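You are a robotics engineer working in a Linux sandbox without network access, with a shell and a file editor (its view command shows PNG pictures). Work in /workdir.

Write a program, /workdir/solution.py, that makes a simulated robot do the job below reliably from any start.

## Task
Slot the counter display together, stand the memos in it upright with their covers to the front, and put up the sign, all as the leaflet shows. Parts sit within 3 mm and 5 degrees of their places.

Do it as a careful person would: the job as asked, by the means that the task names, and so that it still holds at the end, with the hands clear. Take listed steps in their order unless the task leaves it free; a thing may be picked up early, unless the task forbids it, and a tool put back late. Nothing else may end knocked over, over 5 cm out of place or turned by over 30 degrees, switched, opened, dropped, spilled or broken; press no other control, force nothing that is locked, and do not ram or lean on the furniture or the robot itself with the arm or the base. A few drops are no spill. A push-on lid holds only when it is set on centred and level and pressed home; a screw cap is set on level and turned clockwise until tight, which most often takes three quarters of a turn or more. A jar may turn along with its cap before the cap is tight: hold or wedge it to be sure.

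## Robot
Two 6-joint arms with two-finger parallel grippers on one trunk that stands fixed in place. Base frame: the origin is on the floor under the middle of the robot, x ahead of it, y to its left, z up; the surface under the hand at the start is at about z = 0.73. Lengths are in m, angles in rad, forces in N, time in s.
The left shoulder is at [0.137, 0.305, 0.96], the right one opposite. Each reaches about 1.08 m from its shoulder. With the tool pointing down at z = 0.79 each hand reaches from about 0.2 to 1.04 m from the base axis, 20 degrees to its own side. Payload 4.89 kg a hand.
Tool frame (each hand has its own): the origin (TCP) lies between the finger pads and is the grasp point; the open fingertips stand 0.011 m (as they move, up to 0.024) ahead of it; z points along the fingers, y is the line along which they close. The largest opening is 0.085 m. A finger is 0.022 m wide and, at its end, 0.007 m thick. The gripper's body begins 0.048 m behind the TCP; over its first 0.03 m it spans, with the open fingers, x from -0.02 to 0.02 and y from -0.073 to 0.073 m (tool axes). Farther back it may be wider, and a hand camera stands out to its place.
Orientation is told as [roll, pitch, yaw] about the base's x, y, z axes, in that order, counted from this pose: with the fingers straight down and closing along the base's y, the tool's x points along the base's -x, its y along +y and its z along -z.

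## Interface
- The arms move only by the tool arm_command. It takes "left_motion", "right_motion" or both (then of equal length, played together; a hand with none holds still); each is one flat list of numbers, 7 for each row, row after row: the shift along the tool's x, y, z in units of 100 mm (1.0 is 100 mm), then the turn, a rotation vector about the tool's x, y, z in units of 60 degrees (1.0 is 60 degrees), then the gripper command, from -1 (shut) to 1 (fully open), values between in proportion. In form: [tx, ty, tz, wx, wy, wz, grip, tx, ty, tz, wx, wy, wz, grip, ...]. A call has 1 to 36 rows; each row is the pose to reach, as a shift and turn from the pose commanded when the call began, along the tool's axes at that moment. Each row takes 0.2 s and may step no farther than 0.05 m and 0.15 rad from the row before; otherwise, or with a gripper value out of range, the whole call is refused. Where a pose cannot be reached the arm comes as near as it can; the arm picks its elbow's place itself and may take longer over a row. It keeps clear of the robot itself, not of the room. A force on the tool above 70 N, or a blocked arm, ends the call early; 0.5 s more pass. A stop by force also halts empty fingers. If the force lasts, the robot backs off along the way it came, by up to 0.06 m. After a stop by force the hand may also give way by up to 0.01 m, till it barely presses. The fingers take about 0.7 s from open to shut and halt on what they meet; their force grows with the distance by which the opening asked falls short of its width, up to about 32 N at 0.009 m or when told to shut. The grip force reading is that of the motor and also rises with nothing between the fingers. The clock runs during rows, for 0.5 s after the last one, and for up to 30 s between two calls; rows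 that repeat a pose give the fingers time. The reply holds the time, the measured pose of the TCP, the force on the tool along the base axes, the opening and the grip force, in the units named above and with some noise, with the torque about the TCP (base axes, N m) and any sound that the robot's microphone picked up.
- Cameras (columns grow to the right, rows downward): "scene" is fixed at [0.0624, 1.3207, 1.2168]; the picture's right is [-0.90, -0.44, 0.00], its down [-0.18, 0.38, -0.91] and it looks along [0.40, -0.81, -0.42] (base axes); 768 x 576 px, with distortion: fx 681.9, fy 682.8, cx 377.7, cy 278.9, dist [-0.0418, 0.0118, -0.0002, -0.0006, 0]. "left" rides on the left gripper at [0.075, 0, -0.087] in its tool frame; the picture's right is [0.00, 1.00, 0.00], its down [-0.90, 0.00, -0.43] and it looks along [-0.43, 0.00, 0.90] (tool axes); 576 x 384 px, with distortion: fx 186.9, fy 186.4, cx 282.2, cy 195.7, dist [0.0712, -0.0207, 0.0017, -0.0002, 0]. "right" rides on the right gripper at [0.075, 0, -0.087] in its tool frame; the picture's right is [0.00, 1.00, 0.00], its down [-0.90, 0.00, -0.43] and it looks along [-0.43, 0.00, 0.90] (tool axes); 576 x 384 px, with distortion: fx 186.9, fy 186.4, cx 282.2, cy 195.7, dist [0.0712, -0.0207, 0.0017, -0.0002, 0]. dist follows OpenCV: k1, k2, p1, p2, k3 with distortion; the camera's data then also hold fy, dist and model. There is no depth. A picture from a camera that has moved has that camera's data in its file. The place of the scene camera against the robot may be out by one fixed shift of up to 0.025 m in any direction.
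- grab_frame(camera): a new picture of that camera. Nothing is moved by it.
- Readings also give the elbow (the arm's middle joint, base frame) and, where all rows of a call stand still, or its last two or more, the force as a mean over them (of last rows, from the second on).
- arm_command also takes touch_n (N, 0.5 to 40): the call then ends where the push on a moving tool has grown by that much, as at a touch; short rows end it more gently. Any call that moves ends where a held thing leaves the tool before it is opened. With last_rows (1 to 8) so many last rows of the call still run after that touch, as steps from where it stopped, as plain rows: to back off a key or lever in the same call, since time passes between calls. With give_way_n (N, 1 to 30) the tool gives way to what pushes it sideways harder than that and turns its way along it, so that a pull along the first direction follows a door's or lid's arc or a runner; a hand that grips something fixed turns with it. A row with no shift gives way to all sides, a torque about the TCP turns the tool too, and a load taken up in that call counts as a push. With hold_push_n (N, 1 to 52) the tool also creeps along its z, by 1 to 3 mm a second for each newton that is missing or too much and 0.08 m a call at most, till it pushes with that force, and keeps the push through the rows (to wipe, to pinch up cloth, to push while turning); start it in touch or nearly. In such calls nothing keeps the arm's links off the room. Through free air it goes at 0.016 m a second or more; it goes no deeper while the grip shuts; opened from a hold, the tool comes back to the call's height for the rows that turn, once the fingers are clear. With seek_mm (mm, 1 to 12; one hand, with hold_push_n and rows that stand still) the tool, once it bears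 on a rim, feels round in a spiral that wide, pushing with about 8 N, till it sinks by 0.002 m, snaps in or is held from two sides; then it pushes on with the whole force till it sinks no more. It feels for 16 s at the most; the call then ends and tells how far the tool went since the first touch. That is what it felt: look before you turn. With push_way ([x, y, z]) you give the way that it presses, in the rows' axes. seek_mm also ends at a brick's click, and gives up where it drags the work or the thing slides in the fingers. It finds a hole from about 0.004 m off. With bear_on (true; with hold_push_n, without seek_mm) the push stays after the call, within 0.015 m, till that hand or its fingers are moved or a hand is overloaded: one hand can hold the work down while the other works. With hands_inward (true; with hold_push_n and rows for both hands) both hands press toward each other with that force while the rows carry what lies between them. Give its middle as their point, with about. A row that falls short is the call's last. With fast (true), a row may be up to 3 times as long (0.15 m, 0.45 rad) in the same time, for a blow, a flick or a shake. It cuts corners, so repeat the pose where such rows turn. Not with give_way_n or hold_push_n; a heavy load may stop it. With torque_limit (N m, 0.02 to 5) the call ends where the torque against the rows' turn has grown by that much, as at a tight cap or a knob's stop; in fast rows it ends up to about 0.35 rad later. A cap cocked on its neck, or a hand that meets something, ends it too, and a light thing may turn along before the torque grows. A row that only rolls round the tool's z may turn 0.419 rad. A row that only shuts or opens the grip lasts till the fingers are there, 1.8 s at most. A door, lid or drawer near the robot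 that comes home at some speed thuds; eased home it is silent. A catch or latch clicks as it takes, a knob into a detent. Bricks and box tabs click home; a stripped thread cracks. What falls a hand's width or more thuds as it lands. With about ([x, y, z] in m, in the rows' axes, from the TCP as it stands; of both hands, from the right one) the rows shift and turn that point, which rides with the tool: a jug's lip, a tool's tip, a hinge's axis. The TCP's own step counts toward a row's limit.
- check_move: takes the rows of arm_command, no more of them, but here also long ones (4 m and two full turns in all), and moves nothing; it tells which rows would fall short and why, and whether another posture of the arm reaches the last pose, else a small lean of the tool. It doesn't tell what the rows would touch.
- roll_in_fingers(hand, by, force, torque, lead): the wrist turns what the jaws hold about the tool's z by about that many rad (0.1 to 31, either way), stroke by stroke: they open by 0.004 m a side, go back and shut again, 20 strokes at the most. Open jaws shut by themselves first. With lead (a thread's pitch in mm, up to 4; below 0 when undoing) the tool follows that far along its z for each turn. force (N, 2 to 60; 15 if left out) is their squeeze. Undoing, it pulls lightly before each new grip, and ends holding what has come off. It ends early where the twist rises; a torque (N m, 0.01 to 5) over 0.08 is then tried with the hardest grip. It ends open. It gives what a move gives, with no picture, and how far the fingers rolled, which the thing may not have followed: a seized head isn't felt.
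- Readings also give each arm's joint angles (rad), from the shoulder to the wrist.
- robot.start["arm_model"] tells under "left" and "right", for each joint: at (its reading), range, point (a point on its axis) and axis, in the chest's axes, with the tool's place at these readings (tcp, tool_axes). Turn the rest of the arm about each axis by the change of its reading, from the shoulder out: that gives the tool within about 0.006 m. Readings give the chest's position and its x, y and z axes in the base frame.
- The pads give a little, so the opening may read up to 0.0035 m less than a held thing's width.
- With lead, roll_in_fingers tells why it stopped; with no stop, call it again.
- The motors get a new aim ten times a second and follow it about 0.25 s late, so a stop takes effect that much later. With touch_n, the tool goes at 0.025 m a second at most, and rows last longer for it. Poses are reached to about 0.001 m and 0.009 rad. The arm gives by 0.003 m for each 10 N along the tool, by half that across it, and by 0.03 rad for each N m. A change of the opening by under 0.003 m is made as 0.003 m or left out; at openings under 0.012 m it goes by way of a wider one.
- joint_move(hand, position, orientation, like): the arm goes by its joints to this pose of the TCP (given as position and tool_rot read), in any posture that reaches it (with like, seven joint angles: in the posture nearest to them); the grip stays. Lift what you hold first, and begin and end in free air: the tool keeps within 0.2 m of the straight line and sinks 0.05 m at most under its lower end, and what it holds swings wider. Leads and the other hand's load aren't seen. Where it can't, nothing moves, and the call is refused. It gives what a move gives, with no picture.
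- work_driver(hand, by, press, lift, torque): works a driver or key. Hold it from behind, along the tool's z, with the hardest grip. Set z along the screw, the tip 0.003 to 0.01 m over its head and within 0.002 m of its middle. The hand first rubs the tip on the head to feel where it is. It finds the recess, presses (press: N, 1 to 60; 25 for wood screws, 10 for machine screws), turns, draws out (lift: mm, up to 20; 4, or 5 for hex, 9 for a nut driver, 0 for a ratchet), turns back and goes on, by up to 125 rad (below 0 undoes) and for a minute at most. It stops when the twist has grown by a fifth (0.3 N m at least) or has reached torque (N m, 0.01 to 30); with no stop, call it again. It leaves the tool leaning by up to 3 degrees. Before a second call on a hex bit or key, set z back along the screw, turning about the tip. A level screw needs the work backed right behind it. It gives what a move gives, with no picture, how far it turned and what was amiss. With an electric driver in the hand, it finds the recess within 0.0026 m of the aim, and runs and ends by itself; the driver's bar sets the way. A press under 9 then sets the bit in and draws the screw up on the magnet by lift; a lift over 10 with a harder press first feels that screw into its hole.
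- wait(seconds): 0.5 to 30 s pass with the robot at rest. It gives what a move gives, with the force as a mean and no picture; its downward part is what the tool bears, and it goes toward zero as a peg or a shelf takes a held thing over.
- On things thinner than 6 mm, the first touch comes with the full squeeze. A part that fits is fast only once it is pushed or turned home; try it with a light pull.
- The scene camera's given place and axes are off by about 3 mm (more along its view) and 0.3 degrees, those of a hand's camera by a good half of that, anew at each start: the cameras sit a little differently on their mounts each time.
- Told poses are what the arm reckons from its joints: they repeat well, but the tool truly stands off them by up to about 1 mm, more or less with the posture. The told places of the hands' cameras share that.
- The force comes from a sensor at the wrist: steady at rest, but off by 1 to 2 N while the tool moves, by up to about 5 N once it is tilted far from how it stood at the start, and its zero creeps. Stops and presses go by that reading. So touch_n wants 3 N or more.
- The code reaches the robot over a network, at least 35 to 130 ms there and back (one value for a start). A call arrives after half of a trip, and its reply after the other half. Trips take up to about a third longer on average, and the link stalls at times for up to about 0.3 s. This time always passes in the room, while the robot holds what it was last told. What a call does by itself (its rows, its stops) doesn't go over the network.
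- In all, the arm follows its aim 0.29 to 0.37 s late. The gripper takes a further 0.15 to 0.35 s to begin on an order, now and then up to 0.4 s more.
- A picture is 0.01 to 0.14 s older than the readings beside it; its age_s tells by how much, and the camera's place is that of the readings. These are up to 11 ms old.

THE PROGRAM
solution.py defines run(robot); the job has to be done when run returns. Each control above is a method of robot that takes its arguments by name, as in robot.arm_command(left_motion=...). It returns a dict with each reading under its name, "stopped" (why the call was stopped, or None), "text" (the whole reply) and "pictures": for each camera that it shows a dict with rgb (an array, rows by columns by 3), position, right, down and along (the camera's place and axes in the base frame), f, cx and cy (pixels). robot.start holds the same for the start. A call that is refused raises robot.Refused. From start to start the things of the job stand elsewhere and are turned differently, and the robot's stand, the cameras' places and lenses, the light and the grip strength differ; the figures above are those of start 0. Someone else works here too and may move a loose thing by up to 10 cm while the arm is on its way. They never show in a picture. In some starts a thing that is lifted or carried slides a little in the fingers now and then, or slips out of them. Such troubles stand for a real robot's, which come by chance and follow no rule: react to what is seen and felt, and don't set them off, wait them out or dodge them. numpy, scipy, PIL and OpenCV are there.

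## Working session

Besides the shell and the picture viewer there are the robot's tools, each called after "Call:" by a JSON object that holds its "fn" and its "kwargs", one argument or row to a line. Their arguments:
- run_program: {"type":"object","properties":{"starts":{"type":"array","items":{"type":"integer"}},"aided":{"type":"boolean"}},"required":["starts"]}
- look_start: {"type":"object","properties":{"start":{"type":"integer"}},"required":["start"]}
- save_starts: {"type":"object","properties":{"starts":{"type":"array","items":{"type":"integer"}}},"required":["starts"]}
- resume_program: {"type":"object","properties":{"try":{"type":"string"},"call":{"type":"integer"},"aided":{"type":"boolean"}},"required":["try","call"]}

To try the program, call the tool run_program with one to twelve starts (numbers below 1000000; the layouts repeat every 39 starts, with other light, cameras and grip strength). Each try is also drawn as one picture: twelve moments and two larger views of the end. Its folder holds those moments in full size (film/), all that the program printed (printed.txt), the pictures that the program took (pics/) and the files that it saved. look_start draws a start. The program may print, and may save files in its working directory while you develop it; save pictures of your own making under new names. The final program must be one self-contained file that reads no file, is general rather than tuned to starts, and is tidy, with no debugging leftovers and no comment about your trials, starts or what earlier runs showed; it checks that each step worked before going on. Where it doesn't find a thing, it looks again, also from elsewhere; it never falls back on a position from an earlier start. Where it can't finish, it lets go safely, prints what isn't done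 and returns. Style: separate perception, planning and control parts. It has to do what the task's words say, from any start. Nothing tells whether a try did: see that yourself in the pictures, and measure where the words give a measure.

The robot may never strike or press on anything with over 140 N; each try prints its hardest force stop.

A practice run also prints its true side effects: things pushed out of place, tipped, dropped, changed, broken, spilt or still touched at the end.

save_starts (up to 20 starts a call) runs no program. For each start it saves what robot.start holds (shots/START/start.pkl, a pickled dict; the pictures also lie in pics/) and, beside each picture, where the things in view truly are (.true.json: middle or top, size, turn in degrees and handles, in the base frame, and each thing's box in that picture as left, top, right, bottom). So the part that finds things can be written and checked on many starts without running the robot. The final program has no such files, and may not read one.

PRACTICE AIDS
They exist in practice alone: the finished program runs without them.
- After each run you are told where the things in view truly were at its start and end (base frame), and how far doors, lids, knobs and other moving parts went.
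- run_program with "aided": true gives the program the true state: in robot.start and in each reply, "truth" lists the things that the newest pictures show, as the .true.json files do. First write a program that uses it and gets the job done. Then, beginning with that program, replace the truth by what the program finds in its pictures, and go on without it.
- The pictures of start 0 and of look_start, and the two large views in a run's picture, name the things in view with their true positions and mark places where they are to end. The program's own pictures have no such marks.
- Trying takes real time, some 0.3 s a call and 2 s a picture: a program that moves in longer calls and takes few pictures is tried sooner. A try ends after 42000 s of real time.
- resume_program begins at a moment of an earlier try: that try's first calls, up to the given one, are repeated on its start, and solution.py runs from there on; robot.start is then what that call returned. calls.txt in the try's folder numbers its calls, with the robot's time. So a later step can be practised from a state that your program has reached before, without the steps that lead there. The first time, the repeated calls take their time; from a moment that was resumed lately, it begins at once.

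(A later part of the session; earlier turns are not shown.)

```bash
cd /workdir && cat src/f_planning.py
```

```text
# ======================================================================================
# Planning
# ======================================================================================

# How a kind of part is handled, in millimetres: the spots (x, top, thickness) where it may be held,
# how far the fingers reach down over it, their opening on the way in and on the way out, how far over
# its seat it may be let go, and the turns about the vertical with which it looks the same.
Handling = namedtuple("Handling", "spots overlaps approach release early turns")
RAIL_SPOTS = [(x, 40, 4) for x in (0, 11, -11, 22, -22, 66, -66, 77, -77, 88, -88, 99, -99, 110, -110)]
HANDLING = {
    BASE: Handling([(x, 72, 37) for x in (0, 15, -15, 70, -70, 110, -110)], (22,), 60, 60, 0, (0,)),
    UPRIGHT: Handling([(x, 106, 4) for x in (10, 19, 27)], (28, 20), 20, 16, 0, (0,)),
    NAME_RAIL: Handling(RAIL_SPOTS, (16, 12), 20, 14, 12, (0,)),
    RAIL: Handling(RAIL_SPOTS, (16, 12), 20, 14, 12, (0, np.pi)),
    MEMO: Handling([(x, 127, 8) for x in (0, 14, -12, 28, -22)], (25,), 24, 20, 0, (0,)),
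    SIGN: Handling([(0, 122, 8), (22, 120, 2), (40, 120, 2)], (20, 14), 24, 20, 10, (0,)),
}

# For a part that lies about, in millimetres: its size, the spots along its length where it may be held across,
# and the axes along which the fingers may then close and point.
Girth = namedtuple("Girth", "size spots axes")
ROUND_Z = (X, Y), (X, -Y), (Y, X), (Y, -X), (Y, Z)
RAIL_GIRTH = Girth((288, 4, 40), [(x, 0, 20) for x in (0, 22, -22, 66, -66, 88, -88, 110, -110, 128, -128)],
                   ((Z, Y), (Z, -Y), (Y, Z)))
GIRTHS = {
    UPRIGHT: Girth((73, 4, 106), [(0, 0, z) for z in (28, 20, 12, 36)], ROUND_Z),
    NAME_RAIL: RAIL_GIRTH,
    RAIL: RAIL_GIRTH,
    MEMO: Girth((81, 8, 127), [(0, 0, z) for z in (55, 40, 70, 25, 85, 100, 12, 115)], ROUND_Z),
    SIGN: Girth((8, 8, 122), [(0, 0, z) for z in (60, 45, 30, 15, 72)], ROUND_Z),
}

# How a kind of part goes into its seat. Heights are in millimetres over the seat.
#   slack: how exactly it is aimed, along and through its face    push: the force that ends its way down
#   halts: the heights at which it is looked at again             steer: the errors that are put right from there on
#   lifts: how often it is eased up a little when it sticks       engaged: the height under which it may be let go
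#   snug: whether it tends to stay high                           play, search: its play in the seat, and how far
#                                                                               round there it is looked for
Fit = namedtuple("Fit", "slack push halts steer lifts engaged snug play search")
UNSTEERED, LENGTHWISE, ALONG_FACE, IN_PLANE = np.array([[0, 0, 0, 0, 0, 0], [1, 0, 0, 0, 0, 0],
                                                        [1, 0, 0, 0, 1, 0], [1, 0, 1, 0, 1, 0]])
RAIL_FIT = Fit((0.5, 0.6), 9, (28, 14), LENGTHWISE, 0, 37, True,
               spread(0.3, 0.3, 0.5, 0.4, 0.15, 0.05), spread(0, 0, 20, 0, 4, 0))
FITS = {
    UPRIGHT: Fit((0.7, 0.4), 13, (45, 22, 11), ALONG_FACE, 3, 4.5, True,
                 spread(0.4, 0.3, 0.5, 0.5, 0.3, 0.3), spread(6, 0, 12, 0, 7, 0)),
    NAME_RAIL: RAIL_FIT,
    RAIL: RAIL_FIT,
    MEMO: Fit((0.6, 0.9), 4, (28,), ALONG_FACE, 0, 2.5, False,
              spread(1, 2, 0.5, 2, 0.3, 1), spread(0, 4, 12, 5, 5, 0)),
    SIGN: Fit((0.5, 0.5), 7, (14,), UNSTEERED, 0, 14, False,
              spread(0.4, 0.4, 0.7, 1, 1, 3), spread(0, 0, 14, 3, 3, 0)),
}
# Where a part is aimed, along and through its face, each further time that it has not gone into a slot.
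NUDGES = ((0, 0), (0, 0), (0, 1), (0, -1), (1, 0), (-1, 0), (0, 0), (0, 2), (0, -2))

Setting = namedtuple("Setting", "seat early")


class Pick(namedtuple("Pick", "hand part grasp")):
    """A hand, a part, and the tool's pose in the part's frame."""

    @property
    def by_edges(self):
        return abs(self.grasp[1, 1]) < 0.7

    @property
    def from_top(self):
        return self.grasp[2, 2] < -0.4 and not self.by_edges

    @property
    def width(self):
        """The part's width between the fingers."""
        if self.by_edges:
            return GIRTHS[self.part.shape].size[abs(self.grasp[:3, 1]).argmax()] * MM
        return HANDLING[self.part.shape].spots[0][2] * MM

    @property
    def opening(self):
        """The opening of the fingers on their way in."""
        return min(self.width + 0.012, WIDEST) if self.by_edges else HANDLING[self.part.shape].approach * MM

    def fingers(self):
        """The room that the gripper needs, open and shut."""
        return Boxes.join([gripper_boxes(self.opening), gripper_boxes(self.width).grown(-0.0013)])


def pointing(place, yaw=0.0, tilt=0.0):
    """A tool pose with the fingers down, then tilted forward, then turned about the vertical."""
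    return standing(*place, yaw) @ pose(turn=(0, -tilt, 0)) @ pose(turn=FINGERS_DOWN)


# The turns in which a part may be held out to the other hand, and those from which a hand's camera may look.
HELD_OUT = [Rotation.from_euler("xyz", angles, degrees=True).as_matrix()
            for angles in itertools.product((0, -45, 45), (0, -25, 25, -50, 50), range(0, 360, 20))]
OUTLOOKS = np.array([[pointing((0, 0, 0), yaw * DEG, tilt * DEG) @ pose(turn=roll * DEG * Z)
                      for roll in range(0, 360, 30)]
                     for tilt, every in ((0, 360), (15, 30), (30, 20), (45, 15), (60, 15), (72, 15))
                     for yaw in range(0, 360, every)])
# The steps of a hand that cannot rise straight, the best first: toward its shoulder, aside and up.
RUNG_SHIFTS = MM * np.array([(pull * np.cos(aside), pull * np.sin(aside), rise)
                             for rise, pulls in ((12, (3, -3, 6, -6, 9, 12, -12, 16, 20, 26, 32, 39)), (0, (20,)))
                             for pull in pulls for aside in np.array((0, 30, -30, 60, -60, 82, -82)) * DEG])


def is_loose(part):
    return part.parent is None and part.shape is not BASE


def squared(part):
    """A part's pose as the fingers will have it: they square it up to its seat, except within its own plane."""
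    lean = twist(inv(part.seat) @ part.local)
    return part.parent.pose @ part.seat @ untwist(lean * IN_PLANE) if part.parent else part.pose


def raised(T, *heights):
    """A pose, or each of several, at these heights over where it is."""
    return np.array([shifted(T, height * UP) for height in heights])


def backed(T, *distances):
    """A tool pose, or each of several, drawn back along its fingers by these distances."""
    return np.array([T @ pose((0, 0, -distance)) for distance in distances])


@lru_cache(maxsize=None)
def grasps(shape, shallow=False):
    """Ways to hold a part by its faces from above: their costs, and the tool's poses in the part's frame."""
    how, costs, poses = HANDLING[shape], [], []
    overlaps = (how.overlaps[0], 15, 10) if shallow else how.overlaps
    for (x, z, thickness), overlap, tilt, flip in itertools.product(how.spots, overlaps, range(-52, 53, 4), (0, np.pi)):
        costs.append(abs(tilt) / 10 + abs(x - how.spots[0][0]) / 30 + (overlaps[0] - overlap) / 4)
        top = pointing((x * MM, TOP_STEP_Y * MM * (shape is BASE), z * MM), flip, tilt * DEG)
        poses.append(top @ pose((0, 0, (overlap - finger_tip(thickness * MM)) * MM)))
    return np.array(costs), np.array(poses)


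@lru_cache(maxsize=None)
def loose_grasps(shape, by_edges=True):
    """Ways to hold a part from its top as usual or from another side, by its faces or also by its edges."""
    (size, spots, axes), (costs, poses), faces = GIRTHS[shape], map(list, grasps(shape, shallow=True)), []
    for spot, (y, z), sign in itertools.product(np.array(spots), axes, (-1, 1)):
        width, depth = abs(y) @ size, abs(z) @ size
        on_face = spot - ((spot - size[2] / 2 * Z) @ z + depth / 2) * z
        face = pose(on_face * MM, np.c_[sign * np.cross(y, z), sign * y, z])
        if (by_edges or y @ Y) and not any(np.allclose(face, other) for other in faces):
            faces.append(face)
            for overlap, tilt in itertools.product((20, 12, 7, 5.5, 4.3, 3.5, 2.8, 2.1), np.arange(-45, 46, 15) * DEG):
                if 0.4 * min(depth, 25) < overlap < depth + 10:
                    ahead = (overlap - 11 * abs(np.sin(tilt))) / np.cos(tilt) - finger_tip(width * MM)
                    costs.append(3 * abs(tilt) + norm(spot - spots[0]) / 30 + 8 / overlap)
                    poses.append(face @ pose(turn=tilt * Y) @ pose(ahead * MM * Z))
    return np.array(costs), np.array(poses)


class Step:
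    """One step of the leaflet: a kind of part and its seat in the base's frame.

    Entry is the height over its seat at which the part first meets the display as it then stands.
    """

    def __init__(self, name, shape, colour, seat, entry, display):
        self.name, self.shape, self.colour = name, shape, colour
        self.seat, self.entry, self.display = seat, entry, display
        self.part, self.home, self.picks, self.nudges = None, seat, [], itertools.cycle(NUDGES)
        self.taken = 0  # the attempt at which the part was last taken
        self.relay = False  # whether the part may be passed to the other hand and back
        self.stuck = self.done = False

    def way_in(self, height):
        """The part's pose at a height over its seat, in the seat's frame.

        An upright leans forward and slides down the back of its slot, so as to clear the low ledge in front.
        """
        if self.shape is not UPRIGHT:
            return pose(height * UP)
        heel = 36.5 * MM * X
        back = np.interp(height / MM, (0, 5, 40, 58), (0, 1, 1, -1)) * MM
        lean = np.interp(height / MM, (0.5, 6), (0, -1.5)) * DEG
        return pose(heel + back * X + height * UP, lean * Y) @ pose(-heel)

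    def release_heights(self, tools, obstacles, spare):
        """How far over these tool poses the part must be let go for the fingers to have room; else infinite.

        With spare, some room is kept for the errors of a grasp that is still to be made.
        """
        how, (margin, over) = HANDLING[self.shape], (0.0012, 0) if spare else (0.0003, 2)
        fingers = gripper_boxes(how.release * MM)
        clear, early = np.ones(len(tools), bool), np.full(len(tools), np.inf)
        for height in np.r_[np.linspace(self.entry + 0.012, 0.02, 4), np.arange(16, -1, -2) * MM]:
            clear[clear] = fingers.gaps_at(shifted(tools[clear], height * UP), obstacles, 2 * margin) > margin
            early[clear] = height
        return np.where(early <= (how.early + over) * MM, early, np.inf)

    @cached_property
    def grasps(self):
        """Those grasps, with their costs, that leave the hand room at the seat."""
        costs, holds = grasps(self.shape)
        costs = costs + self.release_heights(self.seat @ holds, self.display, True) / 0.006
        return costs[costs < np.inf], holds[costs < np.inf]


def leaflet_steps():
    """The leaflet's steps in their order."""
    rows = [(f"upright {k + 1}", UPRIGHT, None, (x, 0, 4), 90, 68) for k, x in enumerate(SLOTS_X)]
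    rows += [(f"rail {k}" if k else "name rail", RAIL if k else NAME_RAIL, None, (0, y, z), 0, 36)
             for k, (y, z) in enumerate(RAILS_YZ)]
    rows += [(f"{colour} memo of row {k + 1}", MEMO, colour, (x, y, z), 0, min(70, 112 - z))
             for k, (y, z) in enumerate(POCKETS_YZ) for x, colour in zip(POCKETS_X, COLUMNS)]
    rows += [("sign", SIGN, None, SIGN_XYZ, 0, 26)]
    steps, display = [], BASE.boxes
    for name, shape, colour, place, yaw, entry in rows:
        steps.append(Step(name, shape, colour, standing(*np.array(place) * MM, yaw * DEG), entry * MM, display))
        display = Boxes.join([display, shape.boxes.at(steps[-1].seat)])
    return steps


class Paths:
    """Reach, clearance and routes for the arms."""

    RESTS = {"left": (0.34, 0.58, 1.16), "right": (0.36, -0.56, 1.16)}
    TABLE = Boxes.drawn((0, 1600, -1200, 1400, 600, 1000 * TABLE_Z))
    ROOM = Boxes.join([TABLE, Boxes.drawn((-300, 170, -500, 500, 0, 900))])
    MAST = np.array([-0.05, 0.0])
    EASY, HARD = 8, 11  # degrees of strain

    def __init__(self, scene, hands):
        self.scene, self.hands = scene, hands

    def other(self, hand):
        return self.hands[hand is self.hands[0]]

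    def rest(self, hand):
        return pointing(self.RESTS[hand.side])

    def obstacles(self, hand, without=(), beside=None):
        """What a hand must avoid while the other one is at a given pose, or else at rest."""
        other = self.other(hand)
        beside = self.rest(other) if beside is None else beside
        return Boxes.join([self.scene.obstacles(without), other.boxes(0.008, 0.008, beside)])

    def strain(self, hand, poses):
        """How awkward a way through poses (the first axis) is for an arm; infinite if it is out of reach."""
        q, limits = hand.arm.joints(poses), hand.arm.limits
        spare, elbow = np.minimum(q - limits[:, 0], limits[:, 1] - q).min((0, -1)), q[..., 2].min(0)
        lean, room = abs(hand.arm.lean(q)).max(0), hand.arm.room(q, self.MAST).min(0)
        possible = (spare > 0.06) & (elbow > 0.14) & (lean < 1.2) & (room > 0.112) & (np.ptp(q[..., 5], axis=0) < 1)
        stretch = 6 * ramp(elbow, 0.7, -0.3) + 8 * ramp(elbow, 0.28, 0.14)
        return np.where(possible, stretch + 3 * ramp(spare, 0.3, 0.06) + ramp(lean, 0.8, 1.2), np.inf)

    def is_clear(self, hand, poses, tool, obstacles, margin):
        """Whether, at these poses, tool and arm keep off the obstacles and the robot, and off each other."""
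        q = hand.arm.joints(poses)
        links, into_tool = hand.arm.links(q), inv(poses).reshape(-1, 1, 4, 4)
        own_arm = Boxes(into_tool @ links.frames.reshape(-1, 6, 4, 4)[:, :4], links.halves.reshape(-1, 6, 3)[:, :4])
        return (tool.at(poses).gap(Boxes.join([obstacles, self.ROOM]), 2 * margin) > margin
                and links.gap(Boxes.join([obstacles, self.TABLE.grown(0.01)]), 0.02) > 0.008
                and hand.arm.room(q, self.MAST).min() > 0.106
                and own_arm.gap(tool, 0.02) > min(0.003 + 2 * margin, 0.012))

    def highest(self, hand, T, height, least=0.0):
        """The pose raised by as much of the height as the arm can reach with ease, but by least in any case."""
        while height > least and self.strain(hand, raised(T, height)) > self.EASY:
            height -= 0.004
        return shifted(T, max(height, least) * UP)

    def ladder(self, hand, T, tool, obstacles):
        """Postures that rise from a pose through free room, drawing in where the arm is too short or roofed over."""
        rungs = [T]
        while rungs[-1] is not None and rungs[-1][2, 3] < 1.25 and len(rungs) < 60:
            rungs.append(self.next_rung(hand, rungs[-1], tool, obstacles))
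        return list(hand.arm.joints(np.array([rung for rung in rungs if rung is not None])))

    def next_rung(self, hand, T, tool, obstacles):
        """A pose a step higher, or else nearer to the shoulder, that is hardly any closer to a thing; or None."""
< truncated lines 276-401 >
...s = base @ seat @ pick.grasp, self.obstacles(pick.hand, [pick.part])
            early = step.release_heights(home[None], obstacles, spare)[0]
            way = raised(home, min(early, step.entry), step.entry + 0.008)
            leaning = base @ seat @ step.way_in(step.entry + 0.008) @ pick.grasp
            strain = self.strain(pick.hand, np.array([*way, leaning]))
            if (strain < (self.EASY if spare else self.HARD - 1) and early < np.inf
                    and self.is_clear(pick.hand, way, gripper_boxes(0.008), obstacles, margin)
                    and self.leads_out(pick, way[-1], obstacles)):
                options.append((strain + early / 0.006, Setting(seat, early)))
        return min(options, key=lambda option: option[0])[1] if options else None

    def fetch(self, step, parts, tight=False):
        """The best way to take one of these parts so that it gets to the step's seat; or None.

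        A part that lies loose comes first. Grasps like those already tried for this step count as worse.
        In a tight spot the fingers may take a shallow hold or one from the side, and graze what is next to the part.
        """
        base, options = self.scene.stands[BASE].pose, []
        for part, hand in itertools.product(parts, self.hands):
            loose = is_loose(part)
            tried = [pick.grasp for pick in step.picks if pick.hand is hand]
            habit = 1.5 * (hand.duty is not WORKING) - (self.HOPELESS if loose else abs(part.seat[1, 3]) / 0.05)
            costs, holds = grasps(step.shape, shallow=True) if loose or tight else step.grasps
            costs = costs + self.seat_strain(hand, step, base, holds)
            ways = [(costs, standing(0, 0, 0, turn) @ holds, 0) for turn in HANDLING[step.shape].turns]
            costs, holds = loose_grasps(step.shape, loose) if loose or tight else grasps(step.shape)
            counts = (1, 2) if loose or tight else (1,) * (step.shape in RAILS)
            ways += [(costs + handovers * self.HANDOVER, holds, handovers) for handovers in counts]
            for costs, holds, handovers in ways:
                costs = costs + habit + self.strain(hand, raised(squared(part) @ holds, 0, self.LIFT))
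                costs += 1.5 * sum(norm(holds - grasp, axis=(1, 2)) < 0.3 for grasp in tried)
                options += [(costs[k], Pick(hand, part, holds[k]), handovers) for k in np.nonzero(costs < np.inf)[0]]
        meetings = Counter()
        for _, pick, handovers in sorted(options, key=lambda option: option[0]):
            kind = pick.hand, is_loose(pick.part), handovers
            if meetings[kind] < 12 and self.can_take(pick, 0.003 * tight):
                meetings[kind] += handovers > 0
                if self.meeting(pick, step, handovers > 1) if handovers else self.setting(pick, step, spare=True):
                    return pick
        return None

    def pressing(self, part, x, depth):
        """A hand and a tool pose with the shut fingertips across a part's top, near a spot along it, to go so deep."""
        tips, options = gripper_boxes(0), []
        ways = list(itertools.product(HANDLING[part.shape].spots, range(-48, 49, 8), (-30, 0, 30, 150, 180, 210)))
        tools = np.array([part.pose @ pointing((spot * MM, 0, top * MM), yaw * DEG, tilt * DEG)
                          @ pose((-11 * MM * np.sign(tilt), 0, -finger_tip(0) * MM))
                          for (spot, top, _), tilt, yaw in ways])
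        costs = np.array([abs(spot - x / MM) / 20 + abs(tilt) / 12 + 2 * (yaw % 180 == 0)
                          for (spot, _, _), tilt, yaw in ways])
        for hand in self.hands:
            effort = costs + self.strain(hand, raised(tools, -depth, 0.02)) + 3 * (hand.duty is not WORKING)
            effort += 0.3 * abs(hand.arm.joints(tools) - hand.joints)[:, 5]
            options += [(effort[k], hand, tools[k]) for k in np.nonzero(effort < np.inf)[0]]
        for _, hand, tool in sorted(options, key=lambda option: option[0]):
            beside = self.other(hand).pose if hand.duty is WORKING else None
            if self.is_clear(hand, raised(tool, -depth, 0, 0.02), tips, self.obstacles(hand, [part], beside), 0.0015):
                return hand, tool
        return None

    def dragging(self, part):
        """For a part that lies hemmed in: a hand, a pose with its shut tips on the part, and a shift that frees it."""
        shape, things, table = part.shape, self.scene.obstacles([part]), self.scene.footprint()
        solid, middle = Boxes.join([things, self.ROOM]), carry(part.pose, shape.middle)
        holds = [hold for hold in loose_grasps(shape)[1] if (part.pose @ hold)[2, 2] < -0.9 and abs(hold[1, 1]) < 0.7]
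        if not holds:
            return None
        fingers, probe = Pick(None, part, holds[0]).fingers(), Boxes([pose(middle)], [1e-4 * np.ones(3)])
        size, tips = GIRTHS[shape].size, gripper_boxes(0)
        face = middle + unit(part.pose[:3, 1] / part.pose[2, 1]) * size[1] * MM / 2 + finger_tip(0) * MM * UP
        for distance, angle in itertools.product((0.02, 0.035, 0.05, 0.07, 0.1), np.arange(0, 360, 30) * DEG):
            shift = distance * standing(0, 0, 0, angle + heading(part.pose))[:3, 0]
            way = np.array([pose(share * shift) for share in (0, 0.25, 0.5, 0.75, 1)])
            if (part.boxes.gaps_at(way, things).min() < min(part.boxes.gap(things), 0) - 0.001
                    or probe.at(way[-1]).gap(solid) > probe.gap(solid) + 0.002
                    or cv2.pointPolygonTest(table, (middle + shift)[:2].tolist(), True) < 0
                    or fingers.gaps_at(way[-1] @ part.pose @ holds, things.grown(0.0015), 0.01).max() < 0.002):
                continue
            for aside, yaw, hand in itertools.product((0, -0.02, 0.02, -0.04, 0.04), range(0, 360, 30), self.hands):
                tool = pointing(face + aside * part.pose[:3, np.argmax(size)], heading(part.pose) + yaw * DEG)
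                tools = np.concatenate([way @ tool, raised(way[[0, -1]] @ tool, self.LIFT)[0]])
                if (self.strain(hand, tools) < self.EASY
                        and self.is_clear(hand, tools, tips, self.obstacles(hand, [part]), 0.002)):
                    return hand, tool, shift
        return None

    def meeting(self, pick, step, relay):
        """Where a hand holds out its part, and how the other one takes it for the step's seat; or None.

        With relay, the part may instead be taken so that the first hand can then take it back for the seat.
        """
        (costs, holds), shape = step.grasps, step.shape
        costs = costs + self.seat_strain(self.other(pick.hand), step, self.scene.stands[BASE].pose, holds)
        turns = [standing(0, 0, 0, turn) for turn in HANDLING[shape].turns]
        for_seat = np.tile(costs, len(turns)), np.concatenate([turn @ holds for turn in turns])
        found = self.exchange(pick, *for_seat, lambda taking: self.setting(taking, step, spare=True))
        if found or not relay:
            return found
        costs, holds = loose_grasps(shape, False)
        costs = costs + holds[:, 2, 3] / 0.02
        return self.exchange(pick, costs, holds, lambda taking: self.meeting(taking, step, False))

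    def exchange(self, pick, costs, holds, will_do):
        """Where a hand holds out its part, and the cheapest of the other hand's grasps that will do; or None."""
        giver, taker, shape = pick.hand, self.other(pick.hand), pick.part.shape
        fingers = gripper_boxes(HANDLING[shape].approach * MM)
        gaps = fingers.gaps_at(backed(holds, 0, 0.025, 0.05), pick.fingers().at(backed(pick.grasp, 0, 0.025, 0.05)))
        costs = np.where(gaps.reshape(3, -1).min(0) > 0.024, costs, np.inf)
        places = itertools.product((0.55, 0.65, 0.75), np.arange(-0.2, 0.31, 0.1), (1.0, 1.06))
        middle = pose(-shape.boxes.corners().mean(0))
        poses = np.array([pose(place, turn) @ middle for place in places for turn in HELD_OUT])
        effort = self.strain(giver, backed(poses @ pick.grasp, 0, 0.05)) + 2 * (1 - poses[:, 2, 2])
        things, laden = self.scene.obstacles([pick.part]), Boxes.join([pick.fingers(), shape.boxes.at(inv(pick.grasp))])
        for k in np.argsort(costs)[:min(8, (costs < np.inf).sum())]:
            taking = Pick(taker, pick.part, holds[k])
            if not will_do(taking):
                continue
            total = effort + self.strain(taker, backed(poses @ holds[k], 0, 0.05))
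            total += norm(poses[:, :2, 3] - self.scene.stands[BASE].pose[:2, 3], axis=1) / 0.2
            for T in poses[np.argsort(total)[:min(60, (total < np.inf).sum())]]:
                giving = backed(T @ pick.grasp, 0, 0.05)
                beside = Boxes.join([things, giver.arm.links(giver.arm.joints(giving)).grown(0.03)])
                if (self.is_clear(giver, giving, laden, things, 0.04)
                        and self.is_clear(taker, backed(T @ holds[k], 0, 0.05), fingers, beside, 0.01)):
                    return giving[0], taking
        return None

    def bare_spot(self, hand):
        """A tool pose that holds the hand's load a little over a bare spot of the table; or None."""
        tool, table, obstacles = hand.tool(), self.scene.footprint(), self.obstacles(hand, [hand.load])
        spots = [(x, y) for x in np.arange(0.2, 1, 0.03) for y in np.arange(-0.6, 0.9, 0.03)
                 if cv2.pointPolygonTest(table, (x, y), True) > 0.03]
        spots.sort(key=lambda at: norm(at - hand.pose[:2, 3]))
        for spot, yaw in itertools.product(spots, range(0, 360, 45)):
            T = resting(tool, pointing((*spot, 0), yaw * DEG), TABLE_Z + 0.012)
            if self.strain(hand, raised(T, 0, 0.05)) < self.EASY and self.is_clear(hand, T, tool, obstacles, 0.01):
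                return T
        return None

    def effort(self, steps, base_poses):
        """How hard the steps would be with the base at each of these poses."""
        parts, squares = self.scene.unused(), 0
        for step in steps:
            part = next((p for p in parts if (p.shape, p.colour) == (step.shape, step.colour)), None)
            parts = [p for p in parts if p is not part]
            least = np.full(len(base_poses), self.HOPELESS if part else 0.0)
            for hand in self.hands if part else ():
                costs, holds = step.grasps
                takes = [self.strain(hand, raised(part.pose @ standing(0, 0, 0, turn) @ holds, 0, self.LIFT))
                         for turn in HANDLING[step.shape].turns]
                costs = costs + np.minimum(np.min(takes, 0), self.HANDOVER * (1 if step.shape in RAILS else 2))
                some = np.argsort(costs)[np.unique(np.geomspace(1, len(costs), 150).astype(int)) - 1]
                seating = self.seat_strain(hand, step, base_poses[:, None], holds[some])
                least = np.minimum(least, (costs[some] + seating).min(1))
            squares = squares + least ** 2
        return np.sqrt(squares)

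    def base_picks(self):
        """Grasps of the base, unlike each other and the easiest first, for which a hand has room."""
        base, (costs, holds), options, picks = self.scene.stands[BASE], grasps(BASE), [], []
        for hand in self.hands:
            effort = costs + self.strain(hand, raised(base.pose @ holds, 0, self.LIFT))
            options += [(effort[k], Pick(hand, base, holds[k])) for k in np.nonzero(effort < 12)[0]]
        for _, pick in sorted(options, key=lambda option: option[0]):
            apart = [norm((other.grasp - pick.grasp) * (1, 1, 1, 10)) for other in picks if other.hand is pick.hand]
            if min(apart, default=1) > 0.35 and self.can_take(pick):
                picks.append(pick)
        return picks

    def base_ways(self, moves):
        """For each move (x, y, yaw) of the base, four poses on the way to where it is to go."""
        start = self.scene.stands[BASE].pose
        poses = [start @ standing(x, y, 0, yaw) for share in (0.25, 0.5, 0.75, 1) for x, y, yaw in share * moves]
        return np.reshape(poses, (4, -1, 4, 4))

    def base_tools(self, pick, ways):
        """The tool's poses along ways of the base, and over their ends."""
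        return np.concatenate([ways, raised(ways[-1], self.LIFT)]) @ pick.grasp

    def open_moves(self, moves, picks):
        """Those moves that keep the base on the table and clear of other things, each with the first grasp for it."""
        base, table, ways = self.scene.stands[BASE], self.scene.footprint(), self.base_ways(moves)
        group = self.scene.group(base)
        bulk, others = Boxes.join(b.boxes for b in group).at(inv(base.pose)), self.scene.obstacles(group)
        room, left, found = bulk.at(base.pose).gap(others) - 0.001, np.arange(len(moves)), []
        for poses, margin in zip(ways[::-1], (0.016, 0.008, 0.008, 0.008)):
            left = left[bulk.gaps_at(poses[left], others, 0.02) > min(margin, room)]
        corners = [BASE.boxes.at(T).corners()[:8, :2].tolist() for T in ways[-1, left]]
        left = left[[all(cv2.pointPolygonTest(table, p, True) > -0.002 for p in ps) for ps in corners]][:200]
        for pick in picks:
            tools = self.base_tools(pick, ways[:, left])
            gaps = pick.fingers().gaps_at(tools, others, 0.01).reshape(len(tools), -1).min(0)
            made = (gaps > 0.003) & (self.strain(pick.hand, tools) < 10)
            found += [(move, pick) for move in moves[left[made]]]
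            left = left[~made]
        return found

    def base_move(self, steps):
        """A grasp of the base and a pose near by where the steps are easier to reach; None if it stands well."""
        base, random = self.scene.stands[BASE], np.random.default_rng(0)
        as_it_is = self.effort(steps, base.pose[None])[0]
        if as_it_is < 9:
            return None
        picks, scale, best = self.base_picks(), np.array([0.06, 0.06, 25 * DEG]), [(as_it_is, np.zeros(3), None)]
        for shrink in (1, 1, 0.5, 0.25, 0.12):
            seeds = random.choice([move for _, move, _ in best[:6]], 1500)
            found = self.open_moves(seeds + shrink * scale * random.normal(size=seeds.shape), picks)
            efforts = self.effort(steps, self.base_ways(np.array([move for move, _ in found]))[-1])
            for effort, (move, pick) in zip(efforts, found):
                size = max(norm(move[:2]) / 0.045, abs(move[2]) / (25 * DEG))
                best.append((effort + 2.5 + size + 8 * (size > 1) + abs(pick.grasp[0, 3]) / 0.03, move, pick))
            best.sort(key=lambda entry: entry[0])
        note('base move', as_it_is, best[0][0], best[0][1] / [MM, MM, DEG])
        for _, move, pick in itertools.takewhile(lambda entry: entry[2], best):
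            way, obstacles = self.base_ways(move[None])[:, 0], self.obstacles(pick.hand, self.scene.group(base))
            if self.is_clear(pick.hand, self.base_tools(pick, way), pick.fingers(), obstacles, 0.003):
                return pick, way[-1]
        return None
```

```bash
cd /workdir && export OMP_NUM_THREADS=1 && ulimit -v 1400000 && (nohup python3 dry.py 390 468 0 P_MOVE=1 > dry/c1.txt 2>&1 &) ; (nohup python3 dry.py 195 273 1 > dry/c2.txt 2>&1 &); sed -n 270,405p src/f_planning.py
```

```text
        while rungs[-1] is not None and rungs[-1][2, 3] < 1.25 and len(rungs) < 60:
            rungs.append(self.next_rung(hand, rungs[-1], tool, obstacles))
        return list(hand.arm.joints(np.array([rung for rung in rungs if rung is not None])))

    def next_rung(self, hand, T, tool, obstacles):
        """A pose a step higher, or else nearer to the shoulder, that is hardly any closer to a thing; or None."""
        above = shifted(T, 0.012 * UP)
        if self.strain(hand, above[None]) < self.HARD and self.is_clear(hand, above, tool, obstacles, 0.0003):
            return above
        inward = standing(0, 0, 0, np.arctan2(*(hand.arm.foot - T[:3, 3])[1::-1]))
        steps = np.array([shifted(T, shift) for shift in carry(inward, RUNG_SHIFTS)])
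        margin = np.clip(tool.at(T).gap(obstacles) - 0.0005, 0.0003, 0.005)
        for rung in steps[self.strain(hand, steps[None]) < self.HARD]:
            if self.is_clear(hand, np.array(line(T, rung, 0.005)), tool, obstacles, margin):
                return rung
        return None

    def climb(self, hand):
        """Joint postures that lead a hand, with its load, up as far as it has room."""
        return self.ladder(hand, hand.aim, hand.tool(), self.obstacles(hand, [hand.load], self.other(hand).pose))

    def route(self, hand, goal):
        """Joint postures that lead a hand, with its load, to a pose through free room; or None."""
        if np.isnan(hand.arm.joints(goal)).any():
            return None
        tool, obstacles = hand.tool(), self.obstacles(hand, [hand.load], self.other(hand).pose)
        up, down = self.climb(hand), self.ladder(hand, goal, tool, obstacles)
        overhead = Boxes.join([obstacles, self.ROOM.at(pose((0, 0, self.scene.skyline() - TABLE_Z - 0.015)))])
        middle = hand.arm.tool((up[0] + down[0]) / 2)[:3, 3] - hand.arm.foot
        inside = hand.arm.foot + 0.5 * unit(middle * (1, 1, 0)) + (1.2 - hand.arm.foot[2]) * UP
        detour = hand.arm.joints(pointing(inside))

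        def is_free(postures, boxes, margin):
            ways = [np.linspace(a, b, int(abs(b - a) @ (1.0, 0.9, 0.5, 0.3, 0.3, 0.15) / 0.015) + 2)
                    for a, b in zip(postures, postures[1:])]
            poses = hand.arm.tool(np.concatenate(ways))
            return (tool.at(poses).gap(Boxes.join([boxes, self.ROOM]), 2 * margin) > margin
                    and self.is_clear(hand, poses, tool, obstacles, 0.001))

        for boxes, margin in ((overhead, 0.03), (obstacles, 0.03), (obstacles, 0.012), (obstacles, 0.004)):
            free = [[k for k, q in enumerate(rungs) if is_free([q, q], boxes, margin)] for rungs in (up, down)]
            pairs = sorted(itertools.product(*(sorted(set(ks[::4] + ks[-1:])) for ks in free)), key=sum)
            for by_detour, (i, j) in itertools.product((False, True), pairs):
                between = [np.r_[detour[:5], q[5]] for q in (up[i], down[j])] if by_detour else []
                if is_free([up[i], *between, down[j]], boxes, margin):
                    return up[1:i + 1] + between + down[j::-1]
        return None

    def viewpoints(self, hand, points, distances, worth, obstacles):
        """Costs and tool poses, best first, from which a hand's camera frames the points.

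        Worth tells, from 0 to 1, how good a place for the camera is.
        """
        middle = (points.min(0) + points.max(0)) / 2
        cameras = np.concatenate([pose(middle) @ OUTLOOKS @ pose((0, 0, -distance)) for distance in distances])
        tools, eyes = cameras @ pose(-CAMERA_PLACE), cameras[:, 0, :3, 3]
        x, y, z = np.moveaxis((points - eyes[:, None])[:, None] @ cameras[..., :3, :3], -1, 0)
        framed = ((abs(y) < 1.1 * z) & (-0.55 * z < x) & (x < 0.33 * z)).mean(-1)
        roll = abs(hand.arm.joints(tools) - hand.joints)[..., 5]
        costs = self.strain(hand, tools[None]) + 10 * (1 - framed) + 0.2 * roll
        known = self.scene.footprint([*self.RESTS.values(), *(each.arm.foot for each in self.hands)])
        for k, wrist in enumerate((cameras[:, 0] @ (0, 0, -0.15, 1))[:, :2].tolist()):
            usable = (costs[k] < 14).any() and cv2.pointPolygonTest(known, wrist, True) > -0.06
            costs[k] += -4 * np.log(worth(eyes[k]) + 0.01) if usable else np.inf
        costs, tools = np.nan_to_num(costs, nan=np.inf).ravel(), tools.reshape(-1, 4, 4)
        for k in np.argsort(costs)[:min(400, (costs < 22).sum())]:
            if self.is_clear(hand, tools[k], hand.tool(), obstacles, 0.03):
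                yield costs[k], tools[k]

    def overview(self, points, toward, distance):
        """A hand and a tool pose whose camera sees the points from about the given direction; or None."""
        middle, options = (points.min(0) + points.max(0)) / 2, []

        def worth(eye):
            return (0.5 + unit(eye - middle) @ unit(toward) / 2) ** 6

        for hand in [hand for hand in self.hands if hand.load] or self.hands:
            found = self.viewpoints(hand, points, (distance,), worth, self.obstacles(hand, [hand.load]))
            options += [(cost + (hand.duty is RESTING), hand, T) for cost, T in itertools.islice(found, 1)]
        return min(options, key=lambda option: option[0])[1:] if options else None

    def watch_route(self, worker, part, poses, tools):
        """A route for the other hand to a good view of a part's face, while part and worker go through poses."""
        helper, things = self.other(worker), self.scene.obstacles([part])
        outline = part.shape.edges[::len(part.shape.edges) // 30, 0]
        stages = [(carry(T, outline), Boxes.join([things, worker.boxes(0.001, 0.005, tool)]))
                  for T, tool in zip(poses, tools)]

        def worth(eye):
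            sight = eye - stages[-1][0].mean(0)
            seen = np.mean([~hiding.hide(eye, points + 0.003 * unit(sight)) for points, hiding in stages])
            return seen * abs(unit(sight) @ poses[0][:3, 1]) * 0.2 / norm(sight)

        found = self.viewpoints(helper, np.concatenate([points for points, _ in stages]), (0.2, 0.26, 0.34), worth,
                                Boxes.join([self.scene.obstacles(), worker.boxes(0.025, 0.03, tools)]))
        routes = (self.route(helper, T) for _, T in itertools.islice(found, 6))
        return next((route for route in routes if route), None)


class Planner(Paths):
    """Chooses where the base stands, and which hand holds which part in what way."""

    HANDOVER = 9.0
    HOPELESS = 100.0
    LIFT = 0.036

    def seat_strain(self, hand, step, base_poses, holds):
        return self.strain(hand, np.array([base_poses @ step.seat @ step.way_in(height) @ holds
                                           for height in (0, step.entry + 0.008)]))

    def can_take(self, pick, graze=0.0):
        """Whether the hand has room to come over a part, from above or along its fingers if that lies loose."""
        goal = squared(pick.part) @ pick.grasp
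        way_in = raised(goal, 0, 0.5 * self.LIFT, self.LIFT)
        if is_loose(pick.part):
            way_in = np.concatenate([way_in, backed(goal, 0.02, 0.05)])
        obstacles = self.obstacles(pick.hand, [pick.part]).grown(-graze)
        return self.is_clear(pick.hand, way_in, pick.fingers(), obstacles, 0.0015)

    def leads_out(self, pick, T, obstacles):
        """Whether there is a way between a tool pose and the room over everything, for a hand that holds its part."""
        laden = Boxes.join([gripper_boxes(pick.width), pick.part.shape.boxes.at(inv(pick.grasp))])
        top = pick.hand.arm.tool(self.ladder(pick.hand, T, laden, obstacles)[-1])
        return laden.at(top).corners()[:, 2].min() > self.scene.skyline()

    def setting(self, pick, step, spare=False, seats=()):
        """How a part that is held like this goes to the step's seat, or to one of those given; None if it cannot."""
        if not pick.from_top:
            return None
        base, margin, options = self.scene.stands[BASE].pose, 0.0012 if spare else 0.0003, []
        for seat in seats or [step.seat @ standing(0, 0, 0, turn) for turn in HANDLING[step.shape].turns]:
            home, obstacles = base @ seat @ pick.grasp, self.obstacles(pick.hand, [pick.part])
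            early = step.release_heights(home[None], obstacles, spare)[0]
            way = raised(home, min(early, step.entry), step.entry + 0.008)
            leaning = base @ seat @ step.way_in(step.entry + 0.008) @ pick.grasp
            strain = self.strain(pick.hand, np.array([*way, leaning]))
```

```bash
cd /workdir && sed -n 1,360p src/h_job.py
```

```text
class Lookout:
    """Moves the arms about the room, and keeps the scene up to date with their cameras."""

    # Two rounds of looks from high over the table, each look as (hand, x, y, yaw, tilt).
    SCANS = ((("right", 0.42, -0.28, 0, 5), ("right", 0.62, -0.14, 0, 15), ("right", 0.42, 0.06, 0, 5),
              ("left", 0.36, 0.58, 0, 5), ("left", 0.54, 0.60, 0, 0), ("left", 0.64, 0.20, 0, 20),
              ("left", 0.45, 0.28, 0, 0)),
             (("left", 0.56, 0.42, 0, 10), ("left", 0.42, 0.72, 0, 0), ("left", 0.70, 0.26, 0, 10),
              ("left", 0.32, 0.40, 0, 15), ("right", 0.56, 0.04, 0, 10), ("right", 0.70, 0.0, -45, 15),
              ("right", 0.62, -0.32, 0, 0)))
    HIGH = 1.16

    def __init__(self, robot):
        self.rig, self.scene = Rig(robot), Scene()
        self.planner = Planner(self.scene, self.rig.hands)

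    def take_route(self, hand, route, duty):
        if route is None:
            raise Trouble("there is no free way for the arm")
        hand.duty = WORKING
        if self.rig.swing(hand, route):
            raise Trouble("the arm was stopped on its way")
        hand.duty = duty

    def move(self, hand, goal):
        """Take a hand to a pose. The other one stays where it is, unless it is empty and bars the way."""
        route, other = self.planner.route(hand, goal), self.rig.other(hand)
        if route is None and not other.load:
            self.park(other)
            route = self.planner.route(hand, goal)
        self.take_route(hand, route, WORKING)

    def send_to_rest(self, hand):
        """Take a hand to its rest if the way is free. Returns whether it is there."""
        route = hand.duty is not RESTING and self.planner.route(hand, self.planner.rest(hand))
        if route:
            self.take_route(hand, route, RESTING)
        return hand.duty is RESTING

    def park(self, hand):
        """Take a hand to its rest. Where the arms bar each other's way, the other one goes first, or they rise."""
        for rising in (None, *sorted(self.rig.hands, key=lambda each: -each.pose[2, 3])):
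            if rising:
                self.take_route(rising, self.planner.climb(rising), WORKING)
            if self.send_to_rest(hand) or (self.send_to_rest(self.rig.other(hand)) and self.send_to_rest(hand)):
                return
        raise Trouble("there is no free way for the arm")

    def travel(self, hand, goal):
        """Take a hand to a pose, with the other one out of the way unless it holds something."""
        if not self.rig.other(hand).load:
            self.park(self.rig.other(hand))
        self.move(hand, goal)

    def post_watcher(self, worker, part, poses, tools):
        """Have the other hand's camera watch a part from the side, if it can."""
        helper = self.rig.other(worker)
        if helper.duty is not WATCHING:
            helper.asked = WIDEST
            route = self.planner.watch_route(worker, part, poses, tools)
            note('watcher', route and mm(inv(poses[-1]) @ helper.arm.tool(route[-1]) @ pose(CAMERA_PLACE))[:3])
            if route:
                self.take_route(helper, route, WATCHING)

    def pictures(self, worker):
        """Views of the work from the hand that does it, from the one that watches and from the scene camera."""
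        watchers = [hand for hand in self.rig.hands if hand.duty is WATCHING]
        return [self.rig.look(worker, firm=True)] + [self.rig.look(camera) for camera in watchers + [None]]

    def look_from(self, points, toward, distance=0.3):
        found = self.planner.overview(points, toward, distance)
        if found is None:
            return []
        self.travel(*found)
        return [self.rig.look(found[0])]

    def look_round(self, root):
        """Close views of a stand from its front and from its back."""
        points = Boxes.join(b.boxes for b in self.scene.group(root)).corners()
        return [view for toward in ((0.15, -0.6, 1), (-0.15, 0.6, 1))
                for view in self.look_from(points, root.pose[:3, :3] @ toward)]

    def look_about(self, spot, turn=0.0):
        """Views of the table round a spot, from above and from four sides."""
        points = Boxes.drawn((-130, 130, -130, 130, 0, 60)).at(standing(*spot[:2], TABLE_Z)).corners()
        sides = [(0.6 * np.cos(angle), 0.6 * np.sin(angle), 1) for angle in turn + np.arange(4) * np.pi / 2]
        return [view for toward in [UP] + sides for view in self.look_from(points, toward, 0.32)]

    def get_up(self):
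        """Calibrate the hands' cameras, and raise the arms from where they start."""
        rig = self.rig
        for hand in rig.hands:
            align_hand_camera(View(rig.robot.start["pictures"][hand.side], hand.mount, Boxes()), hand.pose)
            rig.go(hand, shifted(hand.aim, (self.HIGH - hand.aim[2, 3]) * UP))
        for hand in rig.hands[::-1]:
            rig.swing(hand, [hand.arm.joints(self.planner.rest(hand))])

    def scan(self, attempt):
        """Find the stands from high above, from other spots at each attempt. Returns the views."""
        hands, views = {hand.side: hand for hand in self.rig.hands}, []
        aside = 0.03 * min(attempt, 1) * np.array([np.cos(2.4 * attempt), np.sin(2.4 * attempt), 0])
        self.scene.forget()
        for scan in self.SCANS:
            for side, x, y, yaw, tilt in scan:
                self.travel(hands[side], pointing(aside + (x, y, self.HIGH), yaw * DEG, tilt * DEG))
                views.append(self.rig.look(hands[side]))
            if self.scene.discover(views, max(0.52, 0.6 - 0.03 * attempt)):
                return views
        raise Trouble("not found: " + ", ".join(s.name for s in Scene.STANDS if s not in self.scene.stands))

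    def survey(self, attempt):
        """Find everything, take a close look at the parts, and calibrate the scene camera."""
        scene, far, close, fixed = self.scene, self.scan(attempt), [], []
        scene.fit_all(far)
        for shape in (SHORT_RACK, LONG_RACK, UPRIGHT_RACK, BASE, RAIL_RACK):
            root = scene.stands[shape]
            views = self.look_round(root)
            if not scene.track(views, root, spread(15, 6, 0, 0, 0, 2)):
                self.relocate(root)
                far, views = [], self.look_round(root)
            close += views
            fixed.append(self.rig.look())
        scene.read_memos(close)
        scene.read_name_rail(close)
        scene.fit_all(far + close)
        note('mounts', *[mm(h.mount.local) for h in self.rig.hands], *scene.fitter.match(close, scene.bodies))
        note('found', *[x for b in scene.stands.values() for x in (b.shape.name[:2], mm(b.local)[[0, 1, 5]].round(), scene.fitter.match(close, [b]).share)])
        for hand in self.rig.hands:
            self.park(hand)
        scene.align_camera(fixed + [self.rig.look()])
        self.rig.calibrated = True

    def relocate(self, root):
        """Find a stand that may have been moved, looking from one place after another. Returns whether it has."""
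        before = root.boxes.corners()
        views = [self.rig.look()] if self.rig.calibrated else []
        for k, toward in enumerate(((-0.3, 0.4, 1), (-0.3, -0.4, 1), (0.1, 0, 1), (-0.8, 0, 1))):
            views += self.look_from(root.boxes.corners(), toward, 0.42)
            if k and self.scene.find_again(views, root):
                self.scene.track(views, root)
                self.scene.vacated.append(before)
                return norm(root.boxes.corners() - before, axis=1).max() > 0.006
        raise Trouble(f"the {root.shape.name} is not to be found")

    def confirm(self, views, root):
        """Bring a stand up to date. If the views do not show it, find it and have the step planned anew."""
        if not self.scene.track(views, root):
            if self.relocate(root):
                raise Trouble(f"the {root.shape.name} has been moved")
            self.scene.good_share[root.shape] *= 0.8
            raise Trouble(f"the {root.shape.name} was hard to see")

    def watch(self, views):
        """If the views do not show all stands where they were, find them and have the step planned anew."""
        for root, share in self.scene.out_of_place(views):
            least, self.scene.least_share[root.shape] = self.scene.least_share[root.shape], 0.8 * share
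            if self.relocate(root):
                self.scene.least_share[root.shape] = least
                raise Trouble(f"the {root.shape.name} has been moved")
            raise Trouble(f"the {root.shape.name} was hard to see")


class Job(Lookout):
    """Works through the leaflet's steps: look, plan, move, check."""

    TRIES, TRIES_PER_HOLD = 12, 3
    PULL = 7
    PRESSES = (14, 14, 18, 22, 26, 30, 34, 34)
    HELD_PLAY = spread(1, 0.15, 1, 0.2, 0.7, 0.2)
    LOOSE_PLAY = spread(1.5, 1.5, 1.5, 1.5, 1.5, 1.5)
    RACK_SLACK = (0.7, 0.35)

    def __init__(self, robot):
        super().__init__(robot)
        self.steps = leaflet_steps()
        self.lost = {}
        self.site = None

    def holder(self):
        return next((hand for hand in self.rig.hands if hand.load), None)

    def close_on(self, pick, goal):
        """Bring the open fingers from near by over a part, and shut them on it."""
        rig, hand, part = self.rig, pick.hand, pick.part
        if rig.go(hand, goal, 0.01, touch_n=5):
            raise Trouble("the fingers met something")
        rig.settle(hand, goal, lambda tool: norm(twist(inv(goal) @ tool) / spread(3, 0.6, 3, 0.6, 1, 0.6)))
        rig.grip(hand, 0)
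        note('gripped', hand.opening * 1000, _force(hand), mm(inv(goal) @ hand.pose))
        if hand.opening < THINNEST:
            raise Trouble("the fingers shut on nothing")
        if hand.opening > pick.width + 0.003:
            raise Trouble("the fingers shut on more than the part")
        held = untwist(twist(inv(hand.pose) @ part.pose @ pick.grasp) * IN_PLANE) @ inv(pick.grasp)
        part.put(hand.frame, held, self.LOOSE_PLAY if pick.by_edges else self.HELD_PLAY)
        hand.load = part

    def approach(self, pick):
        """Bring a hand over the part that it is to take, and look. Returns the last view."""
        hand, part = pick.hand, pick.part
        root = part.lineage()[-1]
        hand.asked = pick.opening
        self.travel(hand, self.planner.highest(hand, squared(part) @ pick.grasp, 0.09, Planner.LIFT))
        views = self.pictures(hand)
        self.confirm(views[:1], root)
        self.watch(views)
        if self.rig.go(hand, shifted(squared(part) @ pick.grasp, Planner.LIFT * UP), 0.02, touch_n=5):
            raise Trouble("the hand met something")
        view = self.rig.look(hand, firm=True)
        self.confirm([view], root)
        return view

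    def take(self, pick, step, attempt):
        """Take a part out of its rack, or out of the display where it sits badly."""
        rig, scene, hand, part = self.rig, self.scene, pick.hand, pick.part
        before = self.approach(pick)
        stand, seat, play = part.parent, part.seat, part.play
        part.origin = part.origin or (stand, seat, play)
        others = [b for b in scene.group(stand) if b is not part]
        shown = scene.fitter.match([before], others)
        goal, lean = squared(part) @ pick.grasp, twist(inv(seat) @ part.local)[4]
        note('lean', mm(inv(seat) @ part.local))
        self.close_on(pick, goal)
        if part.shape is SIGN:
            # Leaning outward, the post wedges in its hole and lifts the light rack.
            rig.go(hand, part.pose @ pose((0, 0, 0.01), (0, (-1.5 - attempt % 2) * DEG - lean, 0))
                   @ pose((0, 0, -0.01)) @ inv(part.local))
        lifted = shifted(hand.aim, (step.entry + 0.006 if stand.shape is BASE else Planner.LIFT) * UP)
        held_back = rig.go(hand, lifted, 0.008, touch_n=self.PULL)
        after = rig.look(hand, firm=True)
        scene.track([after], stand, spread(4, 4, 0, 0, 0, 1.5))
        still = scene.fitter.match([after], others)
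        note('lifted', _force(hand), *shown, *still)
        if held_back or still.share < 0.4 * shown.share:
            rig.go(hand, goal, 0.005, touch_n=self.PULL + 3)
            self.let_go(hand, stand, seat, play)
            raise Trouble(f"the part holds fast in the {stand.shape.name}")

    def pick_up(self, pick):
        """Take up a part that lies or leans loose."""
        rig, hand, part = self.rig, pick.hand, pick.part
        planned, hand.asked = part.pose @ pick.grasp, pick.opening
        self.travel(hand, backed(planned, 0.05)[0])
        views = self.pictures(hand)
        self.watch(views)
        share = self.scene.locate(views, part, spread(4, 0, 4, 0, 3, 0), pose(part.shape.middle))
        goal = part.pose @ pick.grasp
        note('loose', share, mm(inv(planned) @ goal))
        if share < 0.36 or norm((goal - planned)[:3, 3]) > 0.005:
            self.lose(part)
            raise Trouble("the part does not lie where it was seen")
        goal[2, 3] = planned[2, 3]
        rig.go(hand, backed(goal, 0.03)[0])
        self.close_on(pick, goal)
        if rig.go(hand, shifted(hand.aim, Planner.LIFT * UP), 0.008, touch_n=self.PULL):
            raise Trouble("the part is caught")

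    def drag(self, part):
        """Draw a part that lies hemmed in to where the fingers can get round it, if there is such a place."""
        rig, found = self.rig, self.planner.dragging(part)
        if found:
            hand, tool, shift = found
            note('drag', hand.side, mm(tool), shift * 1000)
            hand.asked = 0
            self.travel(hand, shifted(tool, Planner.LIFT * UP))
            rig.go(hand, shifted(tool, 0.008 * UP))
            rig.lower(hand, 0.02, 4)
            rig.go(hand, shifted(hand.aim, shift), 0.004, hold_push_n=5)
            hand.aim, part.local = hand.pose, shifted(part.local, shift)
            self.lose(part)
            rig.go(hand, shifted(hand.aim, Planner.LIFT * UP), 0.012)

    def lay_down(self, hand):
        """Leave the held part on a bare spot of the table."""
        pick, spot = hand.pick(), self.planner.bare_spot(hand)
        if spot is None:
            raise Trouble("there is no room to lay the part down")
        self.travel(hand, spot)
        self.rig.lower(hand, 0.016, 4)
        self.lose(pick.part)
        self.rig.grip(hand, pick.opening)
        self.rig.go(hand, backed(hand.aim, 0.04)[0], 0.012)

    def put_back(self, hand):
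        """Return the held part to its rack, or to the table if it cannot go there as it is held."""
        pick, part, (stand, seat, play) = hand.pick(), hand.load, hand.load.origin
        way = raised(stand.pose @ seat @ pick.grasp, 0, Planner.LIFT / 2)
        if not pick.from_top or self.planner.strain(hand, way) == np.inf:
            return self.lay_down(hand)
        mouth = stand.shape.boxes.corners()[:, 2].max() - seat[2, 3] + 0.004
        self.bring(hand, stand, seat, mouth)
        self.hover(hand, stand.pose @ seat @ pose((mouth + 0.006) * UP))
        for nudge in NUDGES:
            self.sight(hand, stand, clear=True)
            self.aim(hand, stand.pose @ seat @ pose(mouth * UP), self.RACK_SLACK, nudge)
            self.rig.lower(hand, mouth, 4)
            self.sight(hand, stand, clear=False)
            if (inv(stand.pose @ seat) @ part.pose)[2, 3] < mouth / 2:
                return self.let_go(hand, stand, seat, play)
            self.withdraw(hand)
        raise Trouble("the part does not go back into its rack")

    def let_go(self, hand, stand, seat, play):
        """Leave the held part in a seat of a stand, and draw the hand up."""
        part, hand.load = hand.load, None
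        part.put(stand, seat, play)
        self.rig.grip(hand, HANDLING[part.shape].release * MM)
        self.rig.go(hand, self.planner.highest(hand, hand.aim, 0.04), 0.012)

    def find_load(self, views, hand):
        """Find how the part now sits in the fingers. Returns how far it has slid or turned there."""
        part, span = hand.load, spread(10, 0, 14, 0, 8, 0)
        before, pivot = part.boxes.corners(), inv(part.local) if hand.pick().by_edges else pose(inv(part.local)[:3, 3])
        if self.scene.locate(views, part, span, pivot) < 0.58:
            slips = [pivot @ pose(turn=turn * DEG * Y) @ inv(pivot) @ pose(-drop * MM * Z)
                     for turn in (-40, -24, -10, 0, 10, 24, 40) for drop in (0, 16)]
            self.scene.locate(views, part, span, pivot, part.local @ slips)
        part.seat = part.local
        return norm(part.boxes.corners() - before, axis=1).max()

    def hand_over(self, giver, step):
        """Pass the part to the other hand, if that can then bring it to its seat. Returns whether it did."""
        meeting = self.planner.meeting(giver.pick(), step, step.relay or not giver.pick().from_top)
        if meeting is None:
            return False
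        rig, (held_out, pick), part, released = self.rig, meeting, giver.load, giver.pick().opening
        note('handover', mm(held_out), mm(pick.grasp))
        self.travel(giver, held_out)
        pick.hand.asked = pick.opening
        self.travel(pick.hand, backed(part.pose @ pick.grasp, 0.05)[0])
        part.play = np.maximum(part.play, spread(1, 1, 1, 0.3, 0.7, 0.3))
        self.find_load(self.pictures(pick.hand), giver)
        rig.go(pick.hand, backed(part.pose @ pick.grasp, 0.035)[0])
        self.close_on(pick, part.pose @ pick.grasp)
        giver.load = None
        rig.grip(giver, released)
        rig.go(giver, backed(giver.aim, 0.05)[0], 0.015)
        return True

    def sight(self, hand, stand, clear):
        """Measure the held part against a stand. Returns how far it has moved in the fingers.

        Only while it is clear of everything is a stand searched for that is not where it was.
        """
        views = self.pictures(hand)
        if clear:
            self.confirm(views, stand)
            self.watch(views)
        else:
            self.scene.track(views, stand)
        moved = self.find_load(views, hand)
        self.scene.fit(views, self.scene.group(stand) + [hand.load])
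        note('held', moved * 1000, mm(inv(hand.load.seat) @ hand.load.local))
        return moved

    def setting(self, hand, step, *seats):
        setting = self.planner.setting(hand.pick(), step, seats=seats)
        if setting is None:
            raise Trouble("the part cannot be brought to its seat as it is held")
        return setting
```

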